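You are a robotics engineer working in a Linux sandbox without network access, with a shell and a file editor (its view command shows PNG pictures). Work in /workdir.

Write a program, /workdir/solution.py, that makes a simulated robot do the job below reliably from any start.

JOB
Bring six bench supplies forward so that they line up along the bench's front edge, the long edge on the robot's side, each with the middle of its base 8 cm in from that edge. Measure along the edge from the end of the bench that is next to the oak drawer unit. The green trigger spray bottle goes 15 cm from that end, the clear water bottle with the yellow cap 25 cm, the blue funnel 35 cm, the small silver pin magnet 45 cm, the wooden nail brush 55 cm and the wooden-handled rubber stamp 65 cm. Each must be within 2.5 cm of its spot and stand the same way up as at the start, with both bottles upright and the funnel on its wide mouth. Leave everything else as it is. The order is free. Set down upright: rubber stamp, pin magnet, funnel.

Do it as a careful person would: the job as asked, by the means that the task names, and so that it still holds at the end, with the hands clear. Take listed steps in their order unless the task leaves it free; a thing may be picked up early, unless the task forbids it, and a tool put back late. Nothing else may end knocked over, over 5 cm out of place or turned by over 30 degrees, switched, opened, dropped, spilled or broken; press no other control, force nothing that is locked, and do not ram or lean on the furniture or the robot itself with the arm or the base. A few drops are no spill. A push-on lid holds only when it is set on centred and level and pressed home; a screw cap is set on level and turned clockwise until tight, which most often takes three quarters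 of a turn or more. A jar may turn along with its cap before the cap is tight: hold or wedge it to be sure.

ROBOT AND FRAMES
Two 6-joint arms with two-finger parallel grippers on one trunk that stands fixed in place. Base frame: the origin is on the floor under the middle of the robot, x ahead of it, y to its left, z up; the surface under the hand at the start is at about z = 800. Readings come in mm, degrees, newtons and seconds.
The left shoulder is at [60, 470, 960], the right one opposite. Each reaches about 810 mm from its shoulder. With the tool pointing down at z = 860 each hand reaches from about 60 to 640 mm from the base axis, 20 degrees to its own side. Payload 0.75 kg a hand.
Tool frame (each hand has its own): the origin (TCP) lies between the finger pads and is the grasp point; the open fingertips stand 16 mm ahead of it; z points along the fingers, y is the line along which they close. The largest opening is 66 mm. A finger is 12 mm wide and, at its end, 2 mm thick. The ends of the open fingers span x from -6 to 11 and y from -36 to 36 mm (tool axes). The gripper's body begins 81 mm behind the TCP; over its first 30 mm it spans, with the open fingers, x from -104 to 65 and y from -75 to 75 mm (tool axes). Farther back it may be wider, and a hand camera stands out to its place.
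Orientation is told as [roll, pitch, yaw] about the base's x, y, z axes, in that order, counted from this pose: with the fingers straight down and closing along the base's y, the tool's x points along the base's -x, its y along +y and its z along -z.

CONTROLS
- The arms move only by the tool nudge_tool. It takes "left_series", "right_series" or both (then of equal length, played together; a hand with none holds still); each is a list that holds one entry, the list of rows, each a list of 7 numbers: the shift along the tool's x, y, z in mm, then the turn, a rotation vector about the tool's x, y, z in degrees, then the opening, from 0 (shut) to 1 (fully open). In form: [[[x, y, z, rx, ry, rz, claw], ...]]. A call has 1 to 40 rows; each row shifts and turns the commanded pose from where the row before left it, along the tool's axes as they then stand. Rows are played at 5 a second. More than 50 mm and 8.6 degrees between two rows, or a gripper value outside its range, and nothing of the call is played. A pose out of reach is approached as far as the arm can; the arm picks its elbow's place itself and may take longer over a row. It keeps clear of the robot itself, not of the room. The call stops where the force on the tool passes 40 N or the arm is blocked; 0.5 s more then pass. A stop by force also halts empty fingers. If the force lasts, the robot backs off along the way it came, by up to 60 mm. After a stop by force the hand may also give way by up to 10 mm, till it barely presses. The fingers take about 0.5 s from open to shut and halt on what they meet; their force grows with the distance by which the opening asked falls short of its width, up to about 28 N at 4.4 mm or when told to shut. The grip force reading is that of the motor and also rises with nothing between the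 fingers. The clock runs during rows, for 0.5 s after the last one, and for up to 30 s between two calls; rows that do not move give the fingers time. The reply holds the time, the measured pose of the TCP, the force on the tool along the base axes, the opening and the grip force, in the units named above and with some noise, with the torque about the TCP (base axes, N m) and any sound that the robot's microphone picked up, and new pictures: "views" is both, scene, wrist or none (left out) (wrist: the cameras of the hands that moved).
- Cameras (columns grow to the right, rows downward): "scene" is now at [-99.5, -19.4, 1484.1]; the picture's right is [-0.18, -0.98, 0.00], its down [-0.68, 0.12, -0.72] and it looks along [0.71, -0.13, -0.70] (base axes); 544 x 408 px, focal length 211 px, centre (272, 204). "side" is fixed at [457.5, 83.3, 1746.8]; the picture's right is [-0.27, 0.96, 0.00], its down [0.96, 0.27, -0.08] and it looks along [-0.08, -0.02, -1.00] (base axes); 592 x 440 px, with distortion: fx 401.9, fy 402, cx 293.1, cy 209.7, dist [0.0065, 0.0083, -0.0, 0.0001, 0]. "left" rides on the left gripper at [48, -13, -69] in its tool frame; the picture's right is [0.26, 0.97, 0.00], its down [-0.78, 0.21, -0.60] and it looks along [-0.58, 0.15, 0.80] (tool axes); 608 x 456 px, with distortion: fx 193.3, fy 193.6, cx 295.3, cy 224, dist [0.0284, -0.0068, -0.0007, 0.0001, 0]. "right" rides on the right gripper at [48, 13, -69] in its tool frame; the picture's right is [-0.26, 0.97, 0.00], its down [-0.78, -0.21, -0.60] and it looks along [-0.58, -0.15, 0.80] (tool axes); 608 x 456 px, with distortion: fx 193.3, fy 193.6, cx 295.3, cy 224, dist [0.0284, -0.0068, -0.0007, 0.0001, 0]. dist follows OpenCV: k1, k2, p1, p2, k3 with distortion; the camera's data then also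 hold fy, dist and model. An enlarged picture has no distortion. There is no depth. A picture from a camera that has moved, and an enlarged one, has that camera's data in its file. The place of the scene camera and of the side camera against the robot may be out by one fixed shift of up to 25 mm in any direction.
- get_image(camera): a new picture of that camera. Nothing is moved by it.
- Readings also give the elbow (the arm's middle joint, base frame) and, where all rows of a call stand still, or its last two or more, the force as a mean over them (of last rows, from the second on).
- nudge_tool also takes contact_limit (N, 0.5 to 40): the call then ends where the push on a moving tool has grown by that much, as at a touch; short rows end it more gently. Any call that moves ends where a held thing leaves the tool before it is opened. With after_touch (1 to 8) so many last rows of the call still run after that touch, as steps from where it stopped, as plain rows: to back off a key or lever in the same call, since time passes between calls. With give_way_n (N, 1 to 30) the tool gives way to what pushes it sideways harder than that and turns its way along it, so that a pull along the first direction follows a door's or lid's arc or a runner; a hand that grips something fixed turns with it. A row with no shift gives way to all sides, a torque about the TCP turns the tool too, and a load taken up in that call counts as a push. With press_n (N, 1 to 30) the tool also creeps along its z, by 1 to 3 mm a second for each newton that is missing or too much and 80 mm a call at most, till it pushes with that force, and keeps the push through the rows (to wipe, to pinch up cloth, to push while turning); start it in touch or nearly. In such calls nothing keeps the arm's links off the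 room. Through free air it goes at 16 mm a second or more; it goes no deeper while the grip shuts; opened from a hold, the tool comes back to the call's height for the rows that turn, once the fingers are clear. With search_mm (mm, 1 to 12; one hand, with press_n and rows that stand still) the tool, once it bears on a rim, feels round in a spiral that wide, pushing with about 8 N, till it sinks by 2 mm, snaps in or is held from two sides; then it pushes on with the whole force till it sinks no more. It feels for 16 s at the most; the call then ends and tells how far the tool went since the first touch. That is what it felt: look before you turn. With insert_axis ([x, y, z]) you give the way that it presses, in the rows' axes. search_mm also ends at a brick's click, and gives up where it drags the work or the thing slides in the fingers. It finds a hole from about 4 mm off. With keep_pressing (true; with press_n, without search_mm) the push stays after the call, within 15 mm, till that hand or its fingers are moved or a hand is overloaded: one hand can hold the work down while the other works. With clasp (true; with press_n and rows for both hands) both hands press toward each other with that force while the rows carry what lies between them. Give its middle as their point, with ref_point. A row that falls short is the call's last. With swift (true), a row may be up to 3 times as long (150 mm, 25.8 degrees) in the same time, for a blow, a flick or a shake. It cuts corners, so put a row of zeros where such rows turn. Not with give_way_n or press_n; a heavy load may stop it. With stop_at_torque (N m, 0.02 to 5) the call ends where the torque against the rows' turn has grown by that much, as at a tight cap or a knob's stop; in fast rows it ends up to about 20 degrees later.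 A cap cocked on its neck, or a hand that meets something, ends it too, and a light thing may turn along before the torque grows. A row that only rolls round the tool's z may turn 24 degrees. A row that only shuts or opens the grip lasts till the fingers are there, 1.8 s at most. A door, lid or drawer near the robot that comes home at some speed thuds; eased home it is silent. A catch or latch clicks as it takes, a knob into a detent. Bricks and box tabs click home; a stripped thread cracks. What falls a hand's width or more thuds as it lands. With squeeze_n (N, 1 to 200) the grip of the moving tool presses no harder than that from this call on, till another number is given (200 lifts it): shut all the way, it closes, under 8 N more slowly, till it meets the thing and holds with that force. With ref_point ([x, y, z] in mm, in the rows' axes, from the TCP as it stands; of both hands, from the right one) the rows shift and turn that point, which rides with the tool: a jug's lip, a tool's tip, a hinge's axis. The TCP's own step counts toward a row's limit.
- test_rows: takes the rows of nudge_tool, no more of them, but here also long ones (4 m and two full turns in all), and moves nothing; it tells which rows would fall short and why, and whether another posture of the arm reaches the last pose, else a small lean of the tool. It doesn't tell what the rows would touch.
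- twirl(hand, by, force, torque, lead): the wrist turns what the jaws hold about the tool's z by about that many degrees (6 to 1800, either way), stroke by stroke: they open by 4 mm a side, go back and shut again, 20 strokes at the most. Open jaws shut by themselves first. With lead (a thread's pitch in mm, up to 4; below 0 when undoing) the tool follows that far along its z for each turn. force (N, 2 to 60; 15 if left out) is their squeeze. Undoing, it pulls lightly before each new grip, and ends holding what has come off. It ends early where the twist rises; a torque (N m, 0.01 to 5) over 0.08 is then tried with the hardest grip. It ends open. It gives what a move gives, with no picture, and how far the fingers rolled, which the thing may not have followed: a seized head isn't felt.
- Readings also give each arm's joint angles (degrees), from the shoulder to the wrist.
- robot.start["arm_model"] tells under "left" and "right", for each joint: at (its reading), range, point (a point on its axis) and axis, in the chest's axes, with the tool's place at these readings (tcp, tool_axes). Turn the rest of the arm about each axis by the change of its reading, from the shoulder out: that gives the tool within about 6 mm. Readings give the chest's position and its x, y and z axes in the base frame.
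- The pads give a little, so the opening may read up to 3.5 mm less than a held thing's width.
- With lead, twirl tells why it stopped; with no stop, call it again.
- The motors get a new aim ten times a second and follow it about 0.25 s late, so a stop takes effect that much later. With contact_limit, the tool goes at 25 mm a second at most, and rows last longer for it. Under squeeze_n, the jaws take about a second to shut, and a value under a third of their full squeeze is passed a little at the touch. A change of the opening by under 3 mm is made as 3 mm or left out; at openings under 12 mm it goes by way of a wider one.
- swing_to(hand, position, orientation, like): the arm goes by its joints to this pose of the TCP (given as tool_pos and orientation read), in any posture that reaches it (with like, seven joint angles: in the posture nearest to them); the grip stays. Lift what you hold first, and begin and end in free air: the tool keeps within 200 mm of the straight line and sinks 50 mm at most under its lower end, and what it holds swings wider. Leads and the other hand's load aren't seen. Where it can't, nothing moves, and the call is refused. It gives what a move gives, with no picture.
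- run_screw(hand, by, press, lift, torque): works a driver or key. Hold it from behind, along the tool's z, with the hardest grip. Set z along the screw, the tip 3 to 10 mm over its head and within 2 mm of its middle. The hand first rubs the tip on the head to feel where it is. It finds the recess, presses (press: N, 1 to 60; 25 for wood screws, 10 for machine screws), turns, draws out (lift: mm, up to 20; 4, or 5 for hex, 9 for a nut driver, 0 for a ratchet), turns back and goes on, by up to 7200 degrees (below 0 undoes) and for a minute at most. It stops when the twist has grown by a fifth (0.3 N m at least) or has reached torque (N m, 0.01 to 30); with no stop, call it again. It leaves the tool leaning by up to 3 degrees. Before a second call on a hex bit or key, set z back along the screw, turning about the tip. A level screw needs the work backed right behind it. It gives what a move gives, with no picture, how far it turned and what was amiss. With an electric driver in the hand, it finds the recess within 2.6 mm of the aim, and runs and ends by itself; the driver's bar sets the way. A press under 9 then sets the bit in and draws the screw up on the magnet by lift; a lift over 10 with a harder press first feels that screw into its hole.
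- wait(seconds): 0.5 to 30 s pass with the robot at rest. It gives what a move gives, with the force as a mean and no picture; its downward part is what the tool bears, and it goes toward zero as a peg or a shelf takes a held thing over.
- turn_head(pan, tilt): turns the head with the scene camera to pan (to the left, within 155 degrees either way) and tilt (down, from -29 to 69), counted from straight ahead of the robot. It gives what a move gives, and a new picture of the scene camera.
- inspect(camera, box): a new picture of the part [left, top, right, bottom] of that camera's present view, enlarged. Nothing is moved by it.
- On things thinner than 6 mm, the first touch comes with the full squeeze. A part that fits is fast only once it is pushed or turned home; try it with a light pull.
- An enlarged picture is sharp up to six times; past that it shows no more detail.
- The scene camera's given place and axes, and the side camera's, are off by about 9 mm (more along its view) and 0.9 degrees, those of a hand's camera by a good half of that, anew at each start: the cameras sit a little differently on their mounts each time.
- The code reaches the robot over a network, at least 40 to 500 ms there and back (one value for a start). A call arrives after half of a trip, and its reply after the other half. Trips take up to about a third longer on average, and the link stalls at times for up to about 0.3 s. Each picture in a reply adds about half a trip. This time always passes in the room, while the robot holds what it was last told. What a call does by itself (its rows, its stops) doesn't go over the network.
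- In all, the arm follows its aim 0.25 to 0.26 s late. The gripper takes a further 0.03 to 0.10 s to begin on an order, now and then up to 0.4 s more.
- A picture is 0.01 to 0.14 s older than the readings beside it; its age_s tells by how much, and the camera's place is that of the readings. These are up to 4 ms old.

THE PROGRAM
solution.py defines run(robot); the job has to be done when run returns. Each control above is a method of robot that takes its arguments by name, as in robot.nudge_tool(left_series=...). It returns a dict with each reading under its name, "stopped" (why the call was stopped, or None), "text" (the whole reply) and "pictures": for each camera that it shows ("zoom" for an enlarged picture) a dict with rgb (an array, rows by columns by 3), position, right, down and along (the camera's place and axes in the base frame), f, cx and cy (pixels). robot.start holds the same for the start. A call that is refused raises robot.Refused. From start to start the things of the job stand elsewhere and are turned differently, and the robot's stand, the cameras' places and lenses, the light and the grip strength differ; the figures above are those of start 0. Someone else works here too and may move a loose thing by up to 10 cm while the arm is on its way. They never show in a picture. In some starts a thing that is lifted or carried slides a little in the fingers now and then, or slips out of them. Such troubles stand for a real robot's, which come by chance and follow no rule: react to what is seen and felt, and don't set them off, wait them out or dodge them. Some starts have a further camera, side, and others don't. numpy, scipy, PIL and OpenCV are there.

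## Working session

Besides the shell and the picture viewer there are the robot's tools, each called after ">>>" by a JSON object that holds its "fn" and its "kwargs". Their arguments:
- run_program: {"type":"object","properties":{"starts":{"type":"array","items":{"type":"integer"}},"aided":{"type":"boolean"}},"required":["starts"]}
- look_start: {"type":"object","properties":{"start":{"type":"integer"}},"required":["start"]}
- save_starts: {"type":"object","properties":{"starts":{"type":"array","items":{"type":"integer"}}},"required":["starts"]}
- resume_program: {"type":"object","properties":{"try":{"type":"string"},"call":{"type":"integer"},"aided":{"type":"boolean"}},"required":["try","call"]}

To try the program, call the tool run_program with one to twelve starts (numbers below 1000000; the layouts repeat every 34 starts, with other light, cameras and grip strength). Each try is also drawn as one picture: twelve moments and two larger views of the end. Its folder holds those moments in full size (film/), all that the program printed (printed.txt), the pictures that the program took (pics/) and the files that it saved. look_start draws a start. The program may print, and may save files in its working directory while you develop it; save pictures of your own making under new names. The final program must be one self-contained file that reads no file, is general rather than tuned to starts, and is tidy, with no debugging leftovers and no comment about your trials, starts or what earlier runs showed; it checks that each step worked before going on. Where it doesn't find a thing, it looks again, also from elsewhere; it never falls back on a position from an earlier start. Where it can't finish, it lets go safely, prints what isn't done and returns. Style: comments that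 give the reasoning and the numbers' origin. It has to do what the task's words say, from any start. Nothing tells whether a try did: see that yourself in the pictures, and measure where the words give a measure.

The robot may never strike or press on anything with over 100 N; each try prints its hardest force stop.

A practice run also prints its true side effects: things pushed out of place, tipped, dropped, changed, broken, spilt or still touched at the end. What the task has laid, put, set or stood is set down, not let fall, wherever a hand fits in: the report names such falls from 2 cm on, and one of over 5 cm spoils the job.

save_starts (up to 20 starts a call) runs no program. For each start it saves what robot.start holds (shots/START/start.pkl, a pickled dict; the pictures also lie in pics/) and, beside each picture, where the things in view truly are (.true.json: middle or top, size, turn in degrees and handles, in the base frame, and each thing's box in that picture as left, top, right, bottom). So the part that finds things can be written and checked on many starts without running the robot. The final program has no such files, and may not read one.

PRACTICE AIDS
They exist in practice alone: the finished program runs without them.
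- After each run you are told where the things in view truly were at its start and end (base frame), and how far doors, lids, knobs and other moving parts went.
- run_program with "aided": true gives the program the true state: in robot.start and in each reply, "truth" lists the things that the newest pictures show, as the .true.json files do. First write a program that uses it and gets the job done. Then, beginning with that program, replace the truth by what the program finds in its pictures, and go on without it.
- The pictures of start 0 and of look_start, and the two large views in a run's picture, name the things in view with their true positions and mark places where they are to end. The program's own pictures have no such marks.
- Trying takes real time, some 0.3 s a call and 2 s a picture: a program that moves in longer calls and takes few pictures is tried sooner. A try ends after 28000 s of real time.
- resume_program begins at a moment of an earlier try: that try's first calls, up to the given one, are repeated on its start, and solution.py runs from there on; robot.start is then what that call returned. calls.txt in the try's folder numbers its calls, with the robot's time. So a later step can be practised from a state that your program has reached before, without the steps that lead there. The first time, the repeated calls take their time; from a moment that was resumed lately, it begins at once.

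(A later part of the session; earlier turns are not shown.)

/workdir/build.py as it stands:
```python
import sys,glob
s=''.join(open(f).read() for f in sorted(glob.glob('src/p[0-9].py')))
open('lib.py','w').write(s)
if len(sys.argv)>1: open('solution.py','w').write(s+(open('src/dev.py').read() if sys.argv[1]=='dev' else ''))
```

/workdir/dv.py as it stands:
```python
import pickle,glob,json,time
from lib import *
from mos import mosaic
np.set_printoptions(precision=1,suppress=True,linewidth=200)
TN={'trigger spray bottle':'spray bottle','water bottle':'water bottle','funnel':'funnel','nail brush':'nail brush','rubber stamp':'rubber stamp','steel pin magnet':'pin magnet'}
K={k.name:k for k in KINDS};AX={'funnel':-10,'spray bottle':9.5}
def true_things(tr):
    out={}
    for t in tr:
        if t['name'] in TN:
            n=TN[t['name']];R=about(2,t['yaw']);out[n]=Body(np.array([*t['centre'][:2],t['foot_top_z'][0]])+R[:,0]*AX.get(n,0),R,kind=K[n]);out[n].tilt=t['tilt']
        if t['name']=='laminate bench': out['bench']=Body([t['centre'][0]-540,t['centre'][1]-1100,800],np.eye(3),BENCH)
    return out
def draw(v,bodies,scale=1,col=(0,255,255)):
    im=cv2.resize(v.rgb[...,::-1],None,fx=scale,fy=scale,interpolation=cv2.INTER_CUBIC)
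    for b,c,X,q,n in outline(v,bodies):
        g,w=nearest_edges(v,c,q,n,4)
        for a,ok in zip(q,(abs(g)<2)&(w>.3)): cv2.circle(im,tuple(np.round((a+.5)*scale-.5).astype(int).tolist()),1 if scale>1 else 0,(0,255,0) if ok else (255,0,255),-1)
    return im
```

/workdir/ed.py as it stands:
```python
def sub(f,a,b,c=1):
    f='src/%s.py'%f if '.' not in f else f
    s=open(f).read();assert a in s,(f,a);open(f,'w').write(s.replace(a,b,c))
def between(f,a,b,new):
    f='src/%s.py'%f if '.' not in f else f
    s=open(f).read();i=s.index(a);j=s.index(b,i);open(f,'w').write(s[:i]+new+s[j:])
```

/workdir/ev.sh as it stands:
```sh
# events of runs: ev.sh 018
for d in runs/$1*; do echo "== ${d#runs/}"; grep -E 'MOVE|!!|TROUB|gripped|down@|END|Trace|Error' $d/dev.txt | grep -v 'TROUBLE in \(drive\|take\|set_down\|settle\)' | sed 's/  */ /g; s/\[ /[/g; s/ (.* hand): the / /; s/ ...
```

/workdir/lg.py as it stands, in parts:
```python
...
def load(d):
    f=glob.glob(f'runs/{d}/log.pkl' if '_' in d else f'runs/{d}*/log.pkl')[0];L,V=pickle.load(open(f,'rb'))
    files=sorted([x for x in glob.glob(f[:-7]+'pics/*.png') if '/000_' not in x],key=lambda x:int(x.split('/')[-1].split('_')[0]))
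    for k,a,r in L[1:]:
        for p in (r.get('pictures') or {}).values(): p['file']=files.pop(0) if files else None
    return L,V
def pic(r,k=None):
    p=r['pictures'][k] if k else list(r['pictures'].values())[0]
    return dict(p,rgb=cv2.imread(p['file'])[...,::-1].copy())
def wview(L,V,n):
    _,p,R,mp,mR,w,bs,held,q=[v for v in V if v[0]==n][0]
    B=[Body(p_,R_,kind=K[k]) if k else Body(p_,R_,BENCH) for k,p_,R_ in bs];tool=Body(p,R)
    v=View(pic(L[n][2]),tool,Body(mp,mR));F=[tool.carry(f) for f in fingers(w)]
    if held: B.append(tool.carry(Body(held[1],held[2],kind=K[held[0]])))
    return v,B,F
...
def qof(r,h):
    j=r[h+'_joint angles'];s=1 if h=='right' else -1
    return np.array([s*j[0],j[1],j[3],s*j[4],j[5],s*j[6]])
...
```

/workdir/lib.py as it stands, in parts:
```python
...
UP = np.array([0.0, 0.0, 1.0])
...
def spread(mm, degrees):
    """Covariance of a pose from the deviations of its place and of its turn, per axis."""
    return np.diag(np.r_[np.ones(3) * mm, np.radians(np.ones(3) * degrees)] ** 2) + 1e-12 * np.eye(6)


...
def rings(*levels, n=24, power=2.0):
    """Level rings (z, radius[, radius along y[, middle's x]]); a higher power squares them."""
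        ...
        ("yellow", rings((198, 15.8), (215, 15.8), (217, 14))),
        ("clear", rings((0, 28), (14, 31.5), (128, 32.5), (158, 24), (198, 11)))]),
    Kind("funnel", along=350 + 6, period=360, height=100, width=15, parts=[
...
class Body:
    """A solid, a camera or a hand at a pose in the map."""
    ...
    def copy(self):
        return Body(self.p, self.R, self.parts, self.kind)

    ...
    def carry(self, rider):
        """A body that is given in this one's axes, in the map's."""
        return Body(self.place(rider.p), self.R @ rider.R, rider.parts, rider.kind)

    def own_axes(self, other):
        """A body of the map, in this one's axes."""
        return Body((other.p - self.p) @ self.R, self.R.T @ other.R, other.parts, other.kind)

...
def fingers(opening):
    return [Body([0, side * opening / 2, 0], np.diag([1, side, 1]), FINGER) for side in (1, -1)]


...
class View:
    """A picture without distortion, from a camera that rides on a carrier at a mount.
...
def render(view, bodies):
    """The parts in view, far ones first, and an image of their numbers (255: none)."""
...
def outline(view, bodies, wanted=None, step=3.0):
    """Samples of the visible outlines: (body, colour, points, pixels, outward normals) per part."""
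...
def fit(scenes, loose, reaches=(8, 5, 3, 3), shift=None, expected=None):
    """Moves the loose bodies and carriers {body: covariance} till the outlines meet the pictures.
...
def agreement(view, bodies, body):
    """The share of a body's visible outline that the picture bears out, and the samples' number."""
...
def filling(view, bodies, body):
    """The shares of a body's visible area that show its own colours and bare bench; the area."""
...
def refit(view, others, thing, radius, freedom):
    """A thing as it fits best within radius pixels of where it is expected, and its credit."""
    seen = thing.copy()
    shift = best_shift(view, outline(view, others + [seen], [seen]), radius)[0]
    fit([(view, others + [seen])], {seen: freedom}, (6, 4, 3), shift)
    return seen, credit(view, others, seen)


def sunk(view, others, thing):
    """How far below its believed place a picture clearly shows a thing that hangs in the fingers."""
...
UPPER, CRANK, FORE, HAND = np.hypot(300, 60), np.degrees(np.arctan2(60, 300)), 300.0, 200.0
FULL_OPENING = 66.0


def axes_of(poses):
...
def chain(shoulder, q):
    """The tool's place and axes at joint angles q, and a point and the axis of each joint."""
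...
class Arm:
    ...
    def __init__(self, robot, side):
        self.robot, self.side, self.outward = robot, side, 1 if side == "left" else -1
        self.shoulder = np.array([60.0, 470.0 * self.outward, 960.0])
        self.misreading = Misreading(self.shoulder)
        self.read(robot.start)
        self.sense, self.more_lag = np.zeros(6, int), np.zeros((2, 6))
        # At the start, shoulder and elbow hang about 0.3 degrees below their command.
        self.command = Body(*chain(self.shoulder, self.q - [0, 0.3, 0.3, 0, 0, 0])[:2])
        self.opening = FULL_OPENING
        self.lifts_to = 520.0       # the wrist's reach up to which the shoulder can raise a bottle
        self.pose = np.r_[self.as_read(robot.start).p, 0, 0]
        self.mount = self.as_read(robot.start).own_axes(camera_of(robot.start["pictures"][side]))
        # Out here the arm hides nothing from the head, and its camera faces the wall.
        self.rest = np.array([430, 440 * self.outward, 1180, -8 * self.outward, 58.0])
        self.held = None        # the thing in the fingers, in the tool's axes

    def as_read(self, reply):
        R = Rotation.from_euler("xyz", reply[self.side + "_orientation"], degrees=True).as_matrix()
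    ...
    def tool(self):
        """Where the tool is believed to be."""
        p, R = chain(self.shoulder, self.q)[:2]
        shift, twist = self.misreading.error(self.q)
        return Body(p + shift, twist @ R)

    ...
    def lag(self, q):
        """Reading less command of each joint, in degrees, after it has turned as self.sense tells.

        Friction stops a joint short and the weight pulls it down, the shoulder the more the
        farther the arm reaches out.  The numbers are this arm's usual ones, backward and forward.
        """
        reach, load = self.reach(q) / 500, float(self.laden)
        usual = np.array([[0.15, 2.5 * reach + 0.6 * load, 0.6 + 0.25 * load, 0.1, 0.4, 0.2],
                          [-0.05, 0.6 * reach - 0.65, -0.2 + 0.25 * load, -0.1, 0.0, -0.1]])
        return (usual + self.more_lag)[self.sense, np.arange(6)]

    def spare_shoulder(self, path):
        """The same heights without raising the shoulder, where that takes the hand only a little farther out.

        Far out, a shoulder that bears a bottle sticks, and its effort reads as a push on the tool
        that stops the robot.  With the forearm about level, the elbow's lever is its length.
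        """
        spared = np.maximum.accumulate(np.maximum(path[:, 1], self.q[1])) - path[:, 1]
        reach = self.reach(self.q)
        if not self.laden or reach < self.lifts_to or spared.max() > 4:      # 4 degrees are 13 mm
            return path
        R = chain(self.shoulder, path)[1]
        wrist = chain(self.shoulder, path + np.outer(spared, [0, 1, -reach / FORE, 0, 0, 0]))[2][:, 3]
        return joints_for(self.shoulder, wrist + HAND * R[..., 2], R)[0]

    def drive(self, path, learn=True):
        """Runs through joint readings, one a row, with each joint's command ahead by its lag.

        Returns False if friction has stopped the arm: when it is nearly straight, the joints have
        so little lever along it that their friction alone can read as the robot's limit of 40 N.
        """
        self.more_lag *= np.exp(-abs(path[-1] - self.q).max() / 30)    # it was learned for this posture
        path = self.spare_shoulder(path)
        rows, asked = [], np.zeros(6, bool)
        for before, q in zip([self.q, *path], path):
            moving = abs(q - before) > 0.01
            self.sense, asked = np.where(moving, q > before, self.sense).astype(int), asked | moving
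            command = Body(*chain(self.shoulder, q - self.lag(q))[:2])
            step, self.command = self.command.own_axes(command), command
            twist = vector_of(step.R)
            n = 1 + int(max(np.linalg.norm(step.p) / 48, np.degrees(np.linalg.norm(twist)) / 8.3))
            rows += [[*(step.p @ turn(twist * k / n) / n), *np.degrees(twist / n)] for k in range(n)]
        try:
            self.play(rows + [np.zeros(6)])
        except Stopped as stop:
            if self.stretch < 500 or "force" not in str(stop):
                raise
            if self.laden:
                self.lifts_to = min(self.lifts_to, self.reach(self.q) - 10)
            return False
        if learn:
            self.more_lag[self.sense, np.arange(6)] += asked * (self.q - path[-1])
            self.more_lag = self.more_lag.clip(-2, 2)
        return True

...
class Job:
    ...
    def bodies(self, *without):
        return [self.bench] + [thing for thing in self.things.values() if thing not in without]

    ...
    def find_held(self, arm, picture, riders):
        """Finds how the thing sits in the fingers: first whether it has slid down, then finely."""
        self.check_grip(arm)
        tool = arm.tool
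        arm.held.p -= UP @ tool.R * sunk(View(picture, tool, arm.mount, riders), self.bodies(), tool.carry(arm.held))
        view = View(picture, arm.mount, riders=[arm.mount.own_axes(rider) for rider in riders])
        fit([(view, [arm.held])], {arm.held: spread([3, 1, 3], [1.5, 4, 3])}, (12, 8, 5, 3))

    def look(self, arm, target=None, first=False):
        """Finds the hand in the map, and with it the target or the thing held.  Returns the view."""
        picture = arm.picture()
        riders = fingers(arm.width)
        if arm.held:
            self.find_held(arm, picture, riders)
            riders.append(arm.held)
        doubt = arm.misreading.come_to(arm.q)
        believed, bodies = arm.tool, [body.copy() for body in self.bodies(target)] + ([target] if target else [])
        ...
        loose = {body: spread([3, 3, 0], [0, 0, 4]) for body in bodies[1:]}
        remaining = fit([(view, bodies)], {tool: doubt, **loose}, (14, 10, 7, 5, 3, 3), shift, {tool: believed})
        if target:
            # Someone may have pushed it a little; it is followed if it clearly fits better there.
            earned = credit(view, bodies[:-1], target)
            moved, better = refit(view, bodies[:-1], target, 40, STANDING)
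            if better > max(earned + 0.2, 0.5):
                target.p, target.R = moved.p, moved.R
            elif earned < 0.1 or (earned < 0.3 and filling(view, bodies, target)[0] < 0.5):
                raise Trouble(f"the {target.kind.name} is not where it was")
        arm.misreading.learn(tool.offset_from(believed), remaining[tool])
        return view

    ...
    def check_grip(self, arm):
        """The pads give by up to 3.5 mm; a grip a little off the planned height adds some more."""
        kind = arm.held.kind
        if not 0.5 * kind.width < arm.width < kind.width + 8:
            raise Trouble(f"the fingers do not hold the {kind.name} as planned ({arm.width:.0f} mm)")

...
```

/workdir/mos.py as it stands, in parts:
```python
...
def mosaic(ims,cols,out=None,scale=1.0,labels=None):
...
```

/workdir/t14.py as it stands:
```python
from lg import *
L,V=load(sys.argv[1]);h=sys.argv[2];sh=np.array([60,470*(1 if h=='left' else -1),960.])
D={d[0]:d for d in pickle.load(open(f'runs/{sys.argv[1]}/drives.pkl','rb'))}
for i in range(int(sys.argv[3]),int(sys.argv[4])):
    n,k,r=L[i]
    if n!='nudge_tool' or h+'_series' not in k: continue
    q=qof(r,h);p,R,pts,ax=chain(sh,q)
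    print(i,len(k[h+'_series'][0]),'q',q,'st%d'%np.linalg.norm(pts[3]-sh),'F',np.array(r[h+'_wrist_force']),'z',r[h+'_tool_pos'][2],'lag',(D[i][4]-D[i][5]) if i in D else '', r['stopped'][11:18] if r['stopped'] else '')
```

```bash
cd /workdir && show(){ awk -v a="MOVE@$2 " 'index($0,a)==1{f=1;print;next} f&&/^MOVE/{exit} f' runs/$1/dev.txt | sed 's/  */ /g; s/\[ /[/g; s/(.* hand): the / /; s/on the tool.*//' | cut -c1-200; }; show 018_start1025 122; python3 t14.py 018_start1025 left 133 168; show 018_start1026 164; python3 t14.py 018_start1026 left 176 198
```

```text
MOVE@122 t205 water bottle left [566.6 -22. 1007. -20. 70. ] -> [366.3 -118.9 1037. -20. 70. ] cost 2.8
 look@129 l d [0.8 0.2 1.4] [0. -0.3 0.1] agree - 0.8 0.5 0.9 - - - target d[-0.1 0.1] cr0.52 
 look@131 l d [0.5 -0.1 0.1] [-0.1 -0. -0.1] agree - 0.8 0.5 0.9 - - - target d[-0.3 0.4] cr0.47 
 look@133 l d [0.4 -0.1 0.2] [-0.1 -0. -0. ] agree 0.4 0.7 0.6 0.8 - - - target d[-0.2 0.5] cr0.60 
 gripped w 27.8 miss [1.4 -1.3 -0.5]
!! call 138 stopped in row 3  force 
 settle 4.0: 14.1 -> 30.6 in 3
 look@139 l d [0.4 -0.3 0.2] [0.2 -0. -0.1] agree 0.2 0.7 0.7 - - - held d[-0.3 0. -0. ] lean3.3 z1.6 w27.6 true None
 settle 3.0: 11.2 -> 5.0 in 5
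 look@148 l d [-0.1 0.3 0.7] [0. -0. -0.1] agree 0.5 0.6 1.0 - - - held d[-2.3 -0. -0.5] lean2.0 z35.4 w27.6 true None
 look@150 l d [-0.1 0.2 0.4] [0. 0.1 -0.1] agree 0.5 0.6 1.0 - - - held d[-3.7 -0. -0.6] lean3.5 z36.2 w27.6 true None
 look@152 l d [-0.1 0.2 -0. ] [0.1 -0. 0. ] agree 0.6 0.6 1.0 - - - held d[-2.8 0. -0.2] lean4.7 z30.6 w27.6 true None
 settle 2.0: 9.1 -> 11.9 in 5
 settle 2.0: 7.8 -> 9.9 in 5
 down@166 z 12.2 calls 8
survey@175 spray [353 182] water [84 228] funne [380 481] rubbe [82 648] nail [82 548] pin m [79 449] clutter 267
133 1 q [-53.7  38.1  67.9  78.7  30.9 -90.5] st533 F [-13.6  16.8   0.2] z 1010.5 lag  
134 3 q [-53.7  38.3  67.6  78.8  30.9 -90.6] st534 F [-7.  10.8  2.1] z 1009.9 lag  
135 7 q [-53.7  39.   61.8  69.7  32.5 -80.5] st548 F [-14.9  22.6  -4.9] z 1031.1 lag [ 0.2  0.8  1.  -0.1 -0.3 -0.4] 
136 3 q [-53.7  39.9  60.2  68.2  33.  -78.5] st551 F [-15.1  23.7  -4.4] z 1030.6 lag [ 0.2  0.8  1.  -0.7 -0.6 -0. ] 
137 3 q [-53.7  40.6  59.   68.   33.9 -77.9] st554 F [-15.2  24.   -4.9] z 1031.0 lag [ 0.2  0.7  1.  -0.7 -0.   0.1] 
138 3 q [-53.8  40.   62.9  69.6  33.1 -80.6] st545 F [-14.1  20.6  -3.6] z 1011.2 lag  row 3 (
139 1 q [-53.8  40.1  62.6  69.4  33.2 -80.2] st546 F [-13.2  19.8  -3.3] z 1011.2 lag  
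142 16 q [-78.3  39.8  58.3  73.2  55.9 -90.4] st555 F [  3.7 -15.5  -9.7] z 1047.5 lag [ 0.1  3.1  0.5  0.3 -0.2 -0.4] 
143 3 q [-78.4  39.4  58.8  73.8  56.4 -90.8] st554 F [  6.2 -25.1  -5.7] z 1049.2 lag [ 0.   2.9 -0.1  0.7 -0.1 -0.8] 
144 3 q [-78.5  39.2  59.3  73.   56.1 -89.6] st553 F [  5.8 -30.3  -5.2] z 1046.2 lag [ 0.   3.1 -0.6  0.6  0.5 -0.8] 
145 3 q [-78.5  39.2  60.1  73.5  55.9 -90.6] st551 F [  4.6 -25.6  -7.2] z 1041.9 lag [-0.2  3.2 -0.3  0.5  0.4 -0.5] 
146 3 q [-78.3  39.   59.7  73.   56.3 -89.5] st552 F [ -0.3   3.2 -13.7] z 1045.7 lag [-0.3  3.   0.4  0.7  0.1 -0.7] 
147 3 q [-78.3  38.8  60.4  73.3  55.6 -90.8] st551 F [  5.5 -33.7  -3.8] z 1043.3 lag [-0.2  3.2 -0.4  0.3  0.2 -0.3] 
148 1 q [-78.2  38.8  60.5  73.3  55.6 -90.8] st550 F [  6.5 -32.3  -5. ] z 1043.4 lag  
149 5 q [-78.   38.6  61.5  73.9  55.4 -91.8] st548 F [  6.1 -31.6  -2.9] z 1040.0 lag [-0.2  2.9 -0.1  0.5  0.1 -0.6] 
150 1 q [-78.   38.6  61.6  73.9  55.4 -91.8] st548 F [  5.4 -29.6  -4.2] z 1040.1 lag  
151 5 q [-78.2  39.   62.1  74.4  55.4 -92.8] st547 F [0.5 1.2 0.5] z 1031.8 lag [ 0.1  0.3 -0.4  0.4 -0.  -0.6] 
152 1 q [-78.2  39.1  62.2  74.4  55.4 -92.8] st547 F [1.4 1.  1.1] z 1031.4 lag  
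153 7 q [-80.2  39.3  65.1  81.4  56.9 -99.5] st540 F [ 2.2 -2.7  0.3] z 1028.1 lag [ 0.1  0.5 -0.6 -0.1 -0.   0.2] 
154 3 q [ -80.2   39.4   64.9   82.    57.1 -100.2] st540 F [-3.6 25.4 -3.3] z 1031.2 lag [ 0.1  0.3  0.4  0.3  0.  -0.1] 
155 3 q [ -80.3   39.6   64.9   82.1   57.1 -100.2] st540 F [-0.8  2.6  1. ] z 1029.0 lag [ 0.1  0.4 -0.6  0.9  0.5 -0.7] 
156 3 q [-80.2  39.7  64.6  81.5  56.6 -99.6] st541 F [-5.3 26.  -5.3] z 1027.8 lag [-0.1  0.2  0.7  0.8  0.1 -0.6] 
157 3 q [-80.2  39.8  63.9  81.   56.8 -99.6] st543 F [-4.8 27.7 -4.9] z 1029.6 lag [-0.1  0.3  0.2  0.3 -0.1 -0. ] 
158 3 q [-80.2  39.9  64.2  81.8  56.9 -99.6] st542 F [ 1.9 -4.2  2.1] z 1029.4 lag [-0.1  0.1 -0.2  0.6 -0.3 -0.6] 
159 7 q [ -80.2   40.1   67.2   84.2   56.6 -104.2] st535 F [  0.9 -12.5   4.1] z 1012.9 lag [-0.1  0.4 -1.2  0.7  0.5  0.2] 
160 3 q [ -80.1   40.3   66.8   83.8   56.4 -102.9] st536 F [-4.2 25.7 -4.8] z 1012.8 lag [-0.   0.2  0.3  0.7  0.2 -0.7] 
161 3 q [ -80.1   40.5   66.4   83.7   57.  -103.2] st537 F [-4.3 21.5 -2.3] z 1012.7 lag [-0.   0.3  0.2  1.1  0.1 -0.3] 
162 3 q [ -80.    40.6   66.3   83.5   56.5 -102.7] st537 F [-3.5  9.1  0. ] z 1012.5 lag [ 0.   0.2  0.2  1.4  0.2 -0.6] 
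163 3 q [ -80.    40.6   66.2   83.4   56.5 -102.6] st537 F [-0.1  8.9 -0.6] z 1012.5 lag [ 0.3  0.   0.4  1.6 -0.2 -0.5] 
164 3 q [ -80.    40.6   66.1   83.3   56.5 -102.5] st537 F [-0.6 18.7 -0.8] z 1012.5 lag [ 0.4  0.1  0.4  1.6 -0.3 -0.3] 
165 9 q [ -80.4   40.7   67.5   87.    56.5 -105.8] st534 F [  3.4 -18.8   9.5] z 1012.4 lag [ 0.2  0.1 -1.8  2.1  0.5  0.5] 
166 2 q [ -80.5   40.7   67.5   87.3   56.5 -105.9] st534 F [-3.3 19.5  1.3] z 1012.4 lag [ 0.3  0.1 -0.1  0.4  0.3 -0.1] 
167 3 q [ -80.6   40.8   67.5   87.8   56.5 -106. ] st534 F [-2.  13.8  0.3] z 1013.8 lag  
MOVE@164 t318 water bottle left [614.1 57.6 1007. -10. 70. ] -> [388.7 -49.6 1037. 0. 70. ] cost 8.7
 look@171 l d [-0.3 1.7 0.6] [0.2 0.3 0.2] agree - 0.4 - - - - - target d[0.2 -0.8] cr0.42 
 look@173 l d [-0.6 0.2 0.5] [-0.1 0. 0.1] agree - 0.4 - - - - - target d[0.5 -0.2] cr0.38 
 look@175 l d [0. -0.1 -0.6] [-0.1 -0.1 0. ] agree 0.6 0.4 - - - - - target d[0.1 -0. ] cr0.42 
 gripped w 27.5 miss [0.4 -1.4 0.6]
!! call 181 stopped in row 3  force 
 settle 4.0: 11.6 -> 30.1 in 4
 look@182 l d [0. -0.3 -0.1] [-0. 0.1 -0.1] agree 0.7 - - - - - held d[-0.6 0. -0.2] lean2.9 z1.4 w27.5 true None
 settle 3.0: 20.2 -> 7.0 in 5
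 look@191 l d [-0.4 2.2 -0.2] [-0.3 0.5 0. ] agree 0.9 0.3 0.5 - - - held d[-0.5 -0. 0.2] lean1.7 z37.0 w27.5 true None
 look@193 l d [1. 0.2 0.3] [0. 0.1 -0.2] agree 0.9 0.2 0.5 - - - held d[-0.6 -0. 0.2] lean1.6 z29.4 w27.5 true None
 settle 2.0: 2.4 -> 1.6 in 1
 down@196 z 1.9 calls 2
survey@205 spray [81 144] water [80 243] funne [84 355] rubbe [86 649] nail [244 319] pin m [83 452] clutter 353
176 3 q [-46.3  43.7  57.8  73.5  33.  -82.8] st556 F [-3.2  1.4  2.7] z 1012.6 lag  
177 7 q [-46.2  44.8  50.9  63.9  35.6 -71.9] st570 F [-21.1  22.   -5.6] z 1034.5 lag [-0.2  1.2  0.  -1.1  0.4  0.7] 
178 3 q [-46.1  45.5  50.5  62.9  35.6 -71.5] st570 F [-20.1  22.1  -5.5] z 1027.3 lag [-0.   0.8  0.6 -1.   0.3  0.5] 
179 3 q [-45.9  46.   49.1  63.3  35.7 -70.7] st573 F [-19.3  21.1  -6. ] z 1032.3 lag [ 0.   0.4  1.5 -0.8 -0.1  0.1] 
180 3 q [-46.3  46.7  47.1  62.6  36.7 -69.7] st576 F [-19.7  23.3  -5.3] z 1037.6 lag [ 0.   0.8  0.8 -0.8  0.5  0.2] 
181 3 q [-46.3  46.4  51.1  64.8  35.9 -72.6] st569 F [-18.6  22.3  -3.6] z 1013.9 lag  row 3 (
182 1 q [-46.3  46.5  51.   64.7  35.9 -72.5] st569 F [-18.6  20.7  -3. ] z 1013.9 lag  
185 29 q [-75.2  45.5  46.4  71.9  71.9 -89.2] st577 F [ 1.3 -1.8 -9.4] z 1056.7 lag [-0.3  2.6 -0.   0.2  0.7 -0.3] 
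186 3 q [-75.1  45.1  48.5  72.   71.  -89.7] st574 F [  4.7 -22.3  -8. ] z 1048.7 lag [-0.4  2.8  0.1  0.3  0.1 -0.1] 
187 3 q [-74.9  44.4  49.2  71.9  71.3 -90. ] st573 F [  6.  -21.8  -6.4] z 1051.2 lag [-0.4  2.8 -0.6  0.2 -0.1  0. ] 
188 3 q [-74.9  43.7  51.3  72.6  71.3 -90.8] st569 F [  9.1 -34.7  -2.5] z 1047.2 lag [-0.4  2.6  0.1  0.3  0.3 -0.3] 
189 3 q [-74.9  43.1  51.9  72.5  71.1 -90.4] st568 F [  9.3 -34.2  -3.3] z 1049.6 lag [-0.4  2.8 -0.3  0.3  0.5 -0.4] 
190 3 q [-74.9  42.4  53.3  72.3  70.5 -91.5] st565 F [  6.5 -29.7  -3.9] z 1048.4 lag [-0.3  2.5 -0.1  0.3  0.2 -0.2] 
191 1 q [-74.8  42.3  53.3  72.3  70.5 -91.5] st565 F [  7.  -27.5  -5.1] z 1048.6 lag  
192 5 q [-74.7  43.5  52.8  72.5  70.9 -91.2] st566 F [-7.  27.7 -7.6] z 1040.3 lag [-0.2 -0.   0.4 -0.3  0.  -0.1] 
193 1 q [-74.7  43.5  52.7  72.5  70.9 -91.2] st566 F [-6.8 26.2 -5.8] z 1040.5 lag  
194 3 q [-74.8  43.7  53.   73.7  70.9 -91.8] st566 F [ 2.1 -5.9  1.2] z 1040.8 lag [ 0.   0.   0.7  0.3 -0.3 -0.7] 
195 7 q [-75.   44.3  55.8  74.2  70.  -95.3] st560 F [-0.7  5.2 -1.1] z 1018.7 lag [-0.  -0.   0.1  0.3  0.2 -0.1] 
196 7 q [-75.   44.8  56.2  74.8  69.7 -96.5] st560 F [-3.4 10.6  3.3] z 1012.9 lag [-0.3 -0.2 -0.7  0.3  0.5  0.5] 
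197 3 q [-75.   45.   56.1  75.3  69.7 -96.8] st560 F [-4.2 14.1  1.6] z 1012.4 lag  
```

```bash
cd /workdir && cat > mvs.sh <<'EOF'
awk -v a="MOVE@$2 " 'index($0,a)==1{f=1;print;next} f&&/^MOVE/{exit} f' runs/$1/dev.txt | sed 's/  */ /g; s/\[ /[/g; s/(.* hand): the / /; s/on the tool.*//; s/ true None//' | cut -c1-200
EOF
grep survey runs/018_start1026/dev.txt | sed -n 5,6p | cut -c1-150; bash mvs.sh 018_start1026 205; grep survey runs/018_start1035/dev.txt | head -3| cut -c1-150; bash mvs.sh 018_start1035 78;  bash mvs.sh 018_start1035 140; bash mvs.sh 018_start1037 197; cat runs/018_start1035/calls.txt | sed -n 146,152p | cut -c1-100
```

```text
survey@164 spray [ 81 144] water [307 349] funne [ 84 355] rubbe [ 86 649] nail  [244 319] pin m [ 83 452] clutter 335
survey@205 spray [ 81 144] water [ 80 243] funne [ 84 355] rubbe [ 86 649] nail  [244 319] pin m [ 83 452] clutter 353
MOVE@205 t397 nail brush left [551.4 27.2 825. -70. 40. ] -> [385.4 256.4 855. 10. 40. ] cost 6.0
 look@212 l d [0.8 0.5 -0.5] [-0.1 -0.5 -0.1] agree 0.9 0.8 0.5 - - - 0.6 target d[0.6 0.8] cr0.81 
 settle 3.0: 5.8 -> 1.7 in 2
 TROUBLE in look the nail brush is not where it was
 TROUBLE in take the nail brush is not where it was
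survey@225 spray [81 144] water [80 243] funne [84 355] rubbe [86 649] nail MISSING pin m [83 452] clutter 355
 look@227 l d [0.7 0.5 0.6] [-0.1 0. -0. ] agree 0.9 0.7 - - - 0.6 
survey@26 spray [184 161] water [277 340] funne [376 478] rubbe [217 636] nail  [155 478] pin m [207 524] clutter 301
survey@78 spray [ 75 144] water [277 340] funne [376 478] rubbe [217 636] nail  [155 478] pin m [207 524] clutter 367
survey@102 spray [ 75 144] water [277 340] funne [376 478] rubbe [217 636] nail  [173 554] pin m [206 524] clutter 365
MOVE@78 t105 nail brush left [482.2 115.8 825. -100. 10. ] -> [406.4 187.4 855. -110. 10. ] cost 1.3
 look@87 l d [6.4 2.8 0.6] [-3. -1.8 0.5] agree 0.4 0.8 0.9 - 1.0 0.8 0.7 target d[-0. -1.1] cr0.97 
 settle 5.0: 7.5 -> 1.1 in 1
 TROUBLE in look the nail brush is not where it was
 TROUBLE in take the nail brush is not where it was
survey@102 spray [75 144] water [277 340] funne [376 478] rubbe [217 636] nail [173 554] pin m [206 524] clutter 365
MOVE@140 t185 water bottle left [604.8 -21.1 1007. -60. 80. ] -> [408.5 -118.6 1037. -100. 80. ] cost 5.7
 look@149 l d [3.3 2.6 -0.2] [0.2 -0.1 1.4] agree - 0.5 - - 0.4 - - target d[0.7 -0.6] cr0.54 
 look@151 l d [-0.4 1.7 -0.2] [0. -0. 0.1] agree 0.0 0.7 - - - - - target d[0.3 -1.4] cr0.69 
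 settle 3.0: 3.7 -> 1.3 in 1
 settle 1.5: 1.7 -> 1.0 in 1
 TROUBLE in look the water bottle is not where it was
 TROUBLE in take the water bottle is not where it was
survey@167 spray [75 144] water [277 340] funne [376 478] rubbe [80 651] nail [173 554] pin m [206 524] clutter 365
MOVE@197 t357 water bottle left [630.5 5.6 1007. -60. 80. ] -> [503.5 -101.1 1037. -80. 80. ] cost 5.2
 look@204 l d [-0.1 0.7 -0.9] [0. 0.2 0. ] agree - 0.5 - - - - - target d[0.2 -0.4] cr0.50 
 look@206 l d [-0.6 1.1 -0.6] [0. 0. -0.1] agree 0.0 0.8 - - - - - target d[0.6 -1.1] cr0.75 
 settle 3.0: 3.7 -> 1.2 in 1
 TROUBLE in look the water bottle is not where it was
 TROUBLE in take the water bottle is not where it was
survey@218 spray [84 146] water [348 311] funne [84 357] rubbe [83 649] nail [83 549] pin m [80 452] clutter 391
146 195.4 s inspect
147 197.3 s nudge_tool
148 198.9 s nudge_tool
149 199.7 s nudge_tool
150 202.5 s nudge_tool
151 203.3 s nudge_tool
152 204.6 s nudge_tool
```

```bash
cd /workdir && cat > t27.py <<'EOF'
from lg import *
# wrist pictures by (run, call), plain
ims=[];ns=[]
for a in sys.argv[1:]:
    d,n=a.split(':');L,V=load(d);n=int(n)
    while not (L[n][0]=='nudge_tool' and L[n][2].get('pictures')): n+=1
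    if any(v[0]==n for v in V): v,B,F=wview(L,V,n);ims.append(draw(v,B+F))
    else: ims.append(pic(L[n][2])['rgb'])
    ns.append(n)
mosaic(ims,3,'v/a.png',1,ns)
EOF
python3 t27.py 018_start1035:149 018_start1035:151 018_start1035:152 018_start1037:207 018_start1037:231 018_start1037:237 && echo ok
```

```text
ok
```

View /workdir/v/a.png

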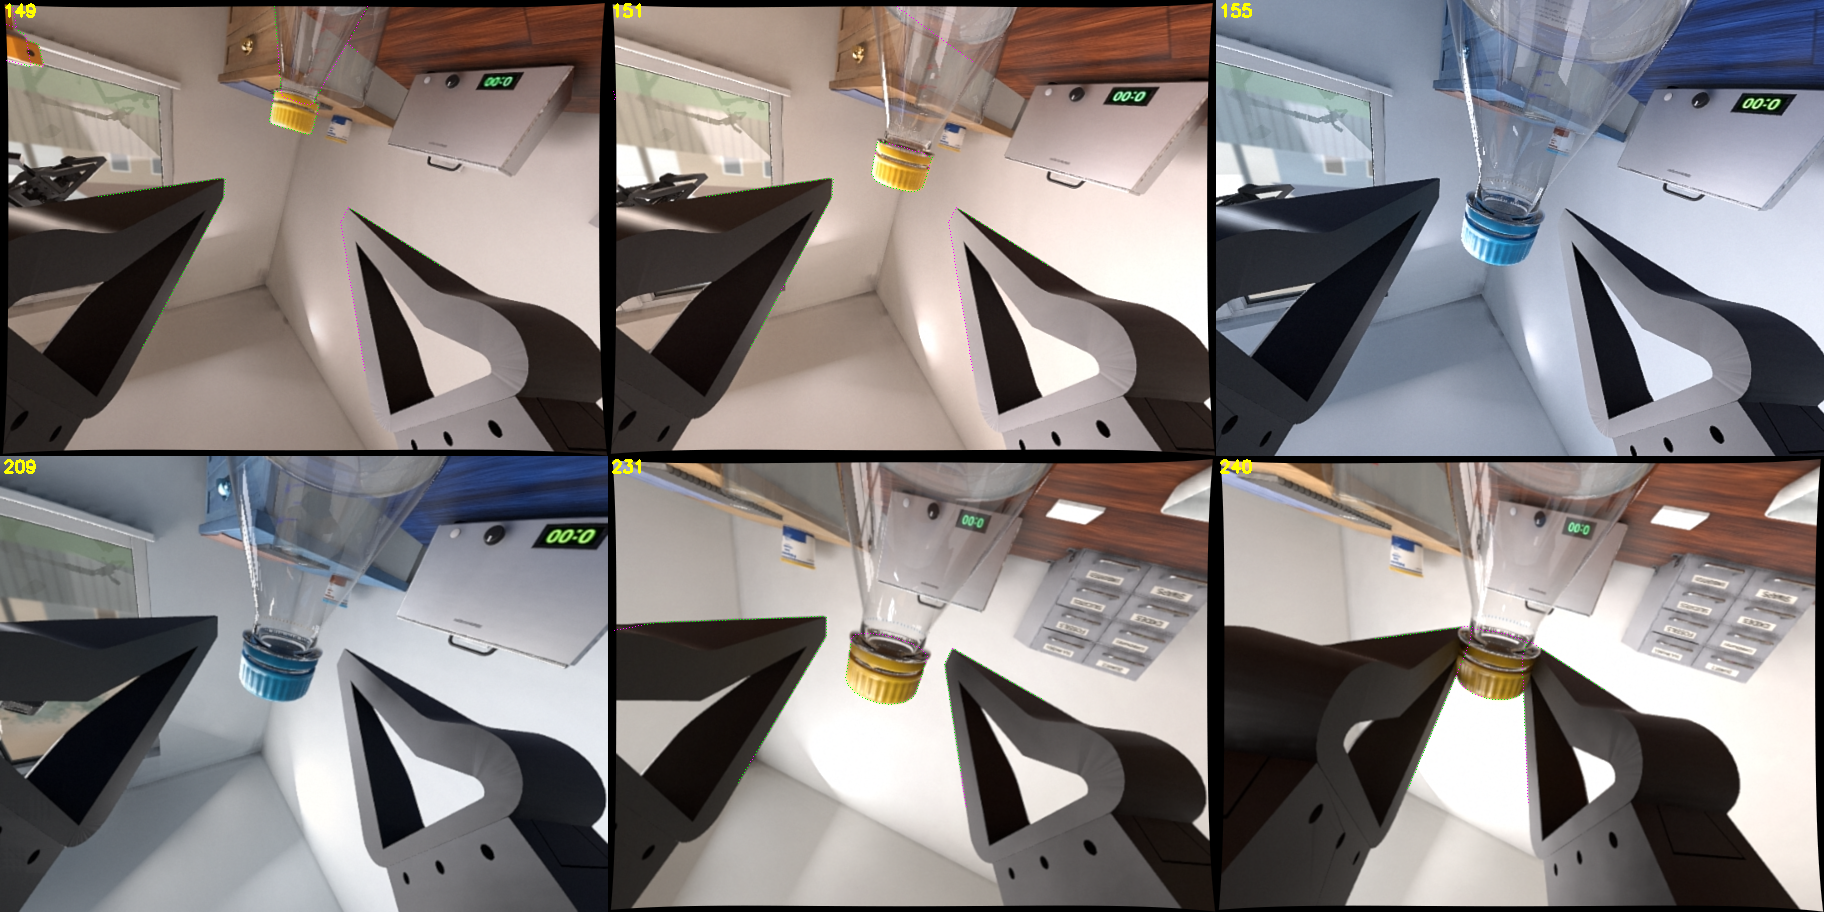

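```bash
cd /workdir && cat > t28.py <<'EOF'
from lg import *
def later(d,n0,n):
    L,V=load(d);v0,B,F=wview(L,V,n0);h='left' if 'left_series' in L[n][1] else 'right';sh=np.array([60,470*(1 if h=='left' else -1),960.])
    a,b=[Body(*chain(sh,qof(L[k][2],h))[:2]) for k in (n0,n)]
    tool=v0.carrier.carry(a.own_axes(b));w=L[n][2][h+'_width']
    return View(pic(L[n][2]),tool,v0.mount,fingers(w)),B
if __name__=='__main__':
  ims=[]
  for d,n0,n in (('018_start1035',151,155),('018_start1037',206,209),('018_start1037',229,231)):
    v,B=later(d,n0,n);T=[b for b in B if b.kind and b.kind.name=='water bottle'][0];O=[b for b in B if b is not T]
    T,c=refit(v,O,T,10,spread(3,1))
    print(c,agreement(v,O+[T],T),filling(v,O+[T],T),sum(len(p[3]) for p in outline(v,[T],step=2.)),[(p[2],round(p[0])) for p in render(v,[T])[0]])
    ims.append(draw(v,[T]))
  mosaic(ims,3,'v/a.png',1,[0,1,2])
EOF
python3 t28.py
```

```text
0.2474849614531172 (np.float64(0.38956017623211947), 122) (np.float64(0.41764663914934325), np.float64(0.006641246316953685), np.float64(4606.0)) 122 [('yellow', 86), (None, 72), (None, 60), (None, 58), (None, 40)]
0.1953544715539177 (np.float64(0.3139900736032573), 120) (np.float64(0.41108383349844074), np.float64(0.00032064193826868815), np.float64(4369.0)) 120 [('yellow', 87), (None, 71), (None, 59), (None, 57)]Traceback (most recent call last):
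  File "/workdir/t28.py", line 10, in <module>
    v,B=later(d,n0,n);T=[b for b in B if b.kind and b.kind.name=='water bottle'][0];O=[b for b in B if b is not T]
        ~~~~~^^^^^^^^
  File "/workdir/t28.py", line 3, in later
    L,V=load(d);v0,B,F=wview(L,V,n0);h='left' if 'left_series' in L[n][1] else 'right';sh=np.array([60,470*(1 if h=='left' else -1),960.])
                       ~~~~~^^^^^^^^
  File "/workdir/lg.py", line 14, in wview
    _,p,R,mp,mR,w,bs,held,q=[v for v in V if v[0]==n][0]
                            ~~~~~~~~~~~~~~~~~~~~~~~~~^^^
IndexError: list index out of range
```

```bash
cd /workdir && cat > ch5.py <<'EOF'
from ed import *
sub('p0','''        ("clear", rings((0, 28), (14, 31.5), (128, 32.5), (158, 24), (198, 11)))]),''','''        ("clear", rings((0, 28), (14, 31.5), (128, 32.5), (158, 24), (198, 11))),
        (None, rings((196, 16.5), (198, 16.5)))]),''')
# shoulder at rest: command in the middle of its friction
sub('p2','''self.sense, self.more_lag = np.zeros(6, int), np.zeros((2, 6))''','''self.sense, self.more_lag = np.zeros(6, int), np.zeros((3, 6))''')
between('p2','''        Friction stops a joint short''','''    def spare_shoulder''','''        Friction stops a joint short and the weight pulls it down, the shoulder the more the
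        farther the arm reaches out.  The numbers are this arm's usual ones, backward and forward;
        a joint that is to stand still is commanded halfway between.
        """
        reach, load = self.reach(q) / 500, float(self.laden)
        backward = np.array([0.15, 2.5 * reach + 0.6 * load, 0.6 + 0.25 * load, 0.1, 0.4, 0.2])
        forward = np.array([-0.05, 0.6 * reach - 0.65, -0.2 + 0.25 * load, -0.1, 0.0, -0.1])
        return (np.array([backward, forward, (backward + forward) / 2]) + self.more_lag)[self.sense, np.arange(6)]

''')
sub('p2','''        rows, asked = [], np.zeros(6, bool)
        for before, q in zip([self.q, *path], path):
            moving = abs(q - before) > 0.01
            self.sense, asked = np.where(moving, q > before, self.sense).astype(int), asked | moving
''','''        self.sense[1] = STILL       # only the shoulder has friction enough to stand safely within it
        rows = []
        for before, q in zip([self.q, *path], path):
            self.sense = np.where(abs(q - before) > 0.01, np.where(q > before, FORWARD, BACKWARD), self.sense)
''')
sub('p2','+= asked * (self.q - path[-1])','+= self.q - path[-1]')
sub('p2','''FULL_OPENING = 66.0
''','''FULL_OPENING = 66.0
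BACKWARD, FORWARD, STILL = range(3)     # how a joint has last turned
''')
sub('p2','np.zeros(6, int), np.zeros((3, 6))','np.full(6, BACKWARD), np.zeros((3, 6))')
# the thing held is expected where it was gripped
sub('p2','''        self.held = None        # the thing in the fingers, in the tool's axes
''','''        self.held = None        # the thing in the fingers, in the tool's axes
        self.gripped = None     # the same as the fingers closed on it, and as far as it has slid since
''')
between('p4','''        arm.held.p -= UP @ tool.R''','''    def look(''','''        arm.held = arm.gripped.copy()
        arm.held.p -= UP @ tool.R * sunk(View(picture, tool, arm.mount, riders), self.bodies(), tool.carry(arm.held))
        arm.gripped = arm.held.copy()
        view = View(picture, arm.mount, riders=[arm.mount.own_axes(rider) for rider in riders])
        fit([(view, [arm.held])], {arm.held: spread([3, 1, 3], [1.5, 4, 3])}, (12, 8, 5, 3))

''')
sub('p4','''        self.check_grip(arm)

    def bring''','''        arm.gripped = arm.held.copy()
        self.check_grip(arm)

    def bring''')
sub('p4','filling(view, bodies, target)[0] < 0.5)','filling(view, bodies, target)[0] < 0.4)')
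EOF
python3 ch5.py; python3 build.py dev; sed -i "s/,('018_start1037',229,231)//" t28.py; python3 t28.py; bash mvs.sh 018_start1033 202;  bash mvs.sh 018_start1033 232; python3 t14.py 018_start1033 right 250 264; bash mvs.sh 018_start1048 190; python3 t14.py 018_start1048 right 203 221
```

```text
0.6505691531655164 (np.float64(0.6505691531655164), 72) (np.float64(0.66323106895466), np.float64(0.004737066081549118), np.float64(2779.0)) 72 [('yellow', 86), (None, 81), (None, 72), (None, 60), (None, 58), (None, 40)]
0.5042912499772786 (np.float64(0.5042912499772786), 73) (np.float64(0.6128396094152292), np.float64(0.00015281096300307802), np.float64(2913.0)) 73 [('yellow', 87), (None, 81), (None, 71), (None, 59), (None, 57)]
MOVE@202 t316 spray bottle right [635.7 -151.1 1008. 70. 70. ] -> [529.3 -105.2 1038. 100. 70. ] cost 3.2
 settle 5.0: 6.3 -> 4.4 in 2
 look@211 r d [4.3 -2.4 1.1] [0.4 -0.8 -1.4] agree - 0.6 - - 0.2 - - target d[-0.5 0.2] cr0.60 
 settle 5.0: 6.5 -> 4.8 in 1
 look@214 r d [0.5 0.1 -0.1] [-0.1 -0.1 0. ] agree - 0.4 - - 0.3 - - target d[-0.4 0. ] cr0.43 
 settle 1.5: 1.5 -> 1.0 in 2
 look@218 r d [-0.3 -0.7 0.3] [0.1 -0.4 0.2] agree - 0.4 - - 0.5 - - target d[0.1 0.6] cr0.37 
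 settle 1.5: 1.7 -> 0.7 in 2
 gripped w 24.1 miss [-0.7 -0.1 -0.7]
!! call 223 stopped in row 3  held thing left the tool; the commanded pose is now the measured one []
 TROUBLE in drive the right arm stopped  held thing left the tool; the commanded pose is now the)
 TROUBLE in settle the right arm stopped  held thing left the tool; the commanded pose is now the)
survey@232 spray [365 201] water [83 246] funne [79 354] rubbe [82 653] nail [84 548] pin m [81 454] clutter 265
MOVE@232 t363 spray bottle right [639.1 -145.8 1008. 50. 70. ] -> [352.9 -197.5 1038. 100. 70. ] cost 5.8
 look@239 r d [0.2 0.1 -0.1] [-0.1 0.1 0. ] agree - - - - - - 0.5 target d[0. 0.] cr0.50 
 look@241 r d [0.3 -0.2 1.4] [-0.1 0. 0.1] agree - - - - - - 0.4 target d[-0.4 0.3] cr0.40 
 settle 3.0: 4.0 -> 2.0 in 1
 settle 1.5: 3.9 -> 0.3 in 2
 look@246 r d [-0.3 -0.5 -1.3] [0. -0.2 0.1] agree - - - - - - 0.4 target d[0.3 0.5] cr0.41 
 settle 1.5: 1.7 -> 0.5 in 2
 gripped w 23.9 miss [0.1 0.7 0.5]
 settle 4.0: 5.2 -> 2.3 in 1
 look@252 r d [0.1 0.1 0. ] [0. 0. 0.] agree - - - - - - held d[0.3 -0.1 -0.2] lean0.8 z27.6 w23.9
!! call 255 stopped in row 4  force 
 TROUBLE in drive the right arm stopped  force 
 settle 2.0: 4.2 -> 4.5 in 5
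 down@263 z -0.8 calls 8
survey@272 spray [356 184] water [83 246] funne [79 354] rubbe [82 653] nail [84 548] pin m [81 454] clutter 255
250 9 q [ 21.8  29.6  76.   74.4  28.8 -83.1] st511 F [  1.9   1.5 -14.3] z 1039.0 lag [-0.   2.4  1.1 -0.4 -0.3 -0. ] 
251 3 q [ 21.9  30.5  75.5  74.8  29.1 -83. ] st513 F [-13.7  -6.2  -2.5] z 1033.4 lag [-0.2 -0.4  0.7 -0.3  0.2 -0. ] 
252 1 q [ 22.   30.5  75.5  74.8  29.1 -83. ] st513 F [-13.8  -5.4  -2.2] z 1033.4 lag  
255 25 q [ 21.   29.8  80.2  77.1  29.8 -87.1] st499 F [-13.3  -6.2  -2.5] z 1007.8 lag  row 4 (
256 5 q [ 21.1  29.5  78.1  73.9  29.7 -83.3] st505 F [  2.5   1.5 -14.7] z 1022.3 lag [ 0.1  3.1 -0.6 -1.2 -0.4  1.6] 
257 3 q [ 20.9  29.1  77.8  72.6  30.1 -82.3] st506 F [ 15.1   7.6 -11.4] z 1027.2 lag [ 0.1  3.2 -1.1 -0.8 -0.2  1.1] 
258 3 q [ 20.9  28.6  78.9  72.7  30.2 -82.7] st503 F [23.3  9.8 -7.6] z 1024.1 lag [-0.   2.9 -1.2 -0.9  0.1  0.6] 
259 3 q [ 21.1  28.8  79.3  73.6  30.2 -82.8] st502 F [-2.8 -0.9 -1. ] z 1021.0 lag [-0.  -0.2 -0.7 -0.4 -0.2  0.3] 
260 3 q [ 21.2  28.8  78.1  73.7  30.2 -82.7] st505 F [-19.3  -6.8  -4.8] z 1029.2 lag [ 0.1 -0.2  0.  -0.3 -0.3  0.7] 
261 3 q [ 21.2  28.9  79.3  72.9  30.2 -82.5] st502 F [ 3.6  1.2 -1.8] z 1018.4 lag [ 0.2 -0.1 -0.8 -0.8 -0.1  1. ] 
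262 10 q [ 21.   30.   80.3  78.   29.3 -88.3] st499 F [1.6 1.  1.6] z 1006.8 lag [ 0.2 -0.2 -1.1 -0.6  0.2  0.9] 
263 6 q [ 21.   30.1  80.4  78.8  29.1 -89. ] st499 F [-7.8 -1.8 -0.3] z 1006.5 lag [ 0.3 -0.5 -1.1 -0.7 -0.6  1.3] 
MOVE@190 t306 spray bottle right [629.7 -152.3 1008. 70. 80. ] -> [345.3 -248.8 1038. 110. 80. ] cost 10.2
 look@197 r d [-0.8 -3.1 -1.4] [-1.2 -0.8 -0.1] agree - 0.5 - - - - - target d[0.1 0.4] cr0.47 
 look@199 r d [0.3 0.7 -1.5] [0.1 -0.1 0.1] agree - 0.4 - - - - - target d[0.1 -0.3] cr0.41 
 settle 1.5: 1.9 -> 0.9 in 1
 look@202 r d [0.2 0. -0.9] [0.1 -0.1 0.1] agree - 0.3 - - - - - target d[-0.1 0. ] cr0.30 
 settle 1.5: 1.6 -> 1.0 in 2
 gripped w 24.4 miss [0.4 1.2 -0.7]
!! call 209 stopped in row 3  force 
 settle 4.0: 15.5 -> 31.0 in 3
 look@210 r d [0.3 0.1 0. ] [-0.1 0.1 -0.1] agree - - - - - - held d[-0.3 -0.3 -0.6] lean3.9 z1.2 w24.1
 settle 3.0: 4.8 -> 0.7 in 1
 look@215 r d [-0.8 -0.4 -0.9] [-0.2 0.1 0. ] agree - - 0.5 - - - held d[1.2 -0.1 -0.1] lean1.6 z29.8 w23.7
 settle 2.0: 2.8 -> 1.1 in 1
 settle 2.0: 2.5 -> 1.7 in 1
 down@219 z 4.4 calls 3
survey@228 spray [79 162] water [81 246] funne [80 356] rubbe [82 648] nail [81 548] pin m [82 452] clutter 349
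203 3 q [  13.2   42.3   66.5   92.9   57.3 -105.9] st537 F [21.4  4.2 -5.3] z 1018.6 lag [-0.2  2.4  0.   0.7  0.4 -0.4] 
204 3 q [  13.3   42.6   66.    91.9   57.2 -105.8] st538 F [-22.1  -6.    0.8] z 1015.2 lag [-0.3  0.1  0.4  0.1  0.4  0. ] 
205 3 q [  13.3   42.7   65.9   91.9   57.2 -105.9] st538 F [-16.9  -3.7   1.1] z 1015.4 lag  
206 7 q [ 13.   43.6  60.1  87.8  57.5 -98.7] st551 F [-27.6  -4.5  -5.9] z 1033.6 lag [-0.1  1.   0.7 -0.4  0.2 -0.2] 
207 3 q [ 13.2  44.2  58.8  87.7  57.6 -97.8] st554 F [-26.2  -6.2  -5.7] z 1034.7 lag [-0.2  0.8  0.9 -0.6  0.3 -0.2] 
208 3 q [ 13.2  44.9  57.6  87.3  57.6 -97. ] st557 F [-26.6  -6.8  -6.4] z 1035.2 lag [-0.2  0.7  1.3 -0.5  0.1 -0. ] 
209 3 q [ 13.2  44.1  61.8  87.2  57.6 -99. ] st548 F [-25.7  -5.8  -2.6] z 1015.0 lag  row 3 (
210 1 q [ 13.2  44.2  61.6  87.1  57.6 -98.8] st548 F [-24.8  -6.4  -2.5] z 1015.0 lag  
213 23 q [   4.    10.5  112.9   74.7   98.9 -127.6] st383 F [16.9  2.  -8.7] z 1052.4 lag [ 0.   1.6 -0.3 -0.1 -0.5 -0.5] 
214 3 q [   4.    11.2  113.2   74.7   99.3 -128.2] st381 F [3.4 1.1 0. ] z 1048.6 lag [ 0.1 -0.3 -0.4 -0.1 -0.5 -1.1] 
215 1 q [   4.    11.2  113.2   74.7   99.3 -128.2] st381 F [ 2.7  0.1 -0.2] z 1048.4 lag  
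216 3 q [   4.4   11.4  112.6   74.7   99.3 -127.4] st384 F [-14.   -2.6  -5.4] z 1049.6 lag [-0.  -0.5  0.6 -0.6 -0.5 -0.8] 
217 7 q [   4.4   14.2  114.1   75.    97.7 -130.7] st378 F [ 3.5 -0.7  1. ] z 1026.8 lag [ 0.1 -0.3 -0.5 -0.3 -0.1 -0.7] 
218 3 q [   4.4   14.1  114.2   75.    97.9 -131.1] st377 F [ 14.9   1.5 -10.4] z 1027.5 lag [ 0.1  1.8 -0.6 -0.6 -0.5 -0.7] 
219 7 q [   4.5   14.8  114.7   75.9   97.5 -132.2] st375 F [ 1.1  0.8 11.1] z 1023.7 lag [ 0.2 -1.1 -0.8  1.3  0.3 -0.2] 
220 3 q [   4.5   15.3  114.7   75.3   97.1 -132.5] st375 F [2.8 0.2 5.1] z 1018.2 lag  
```

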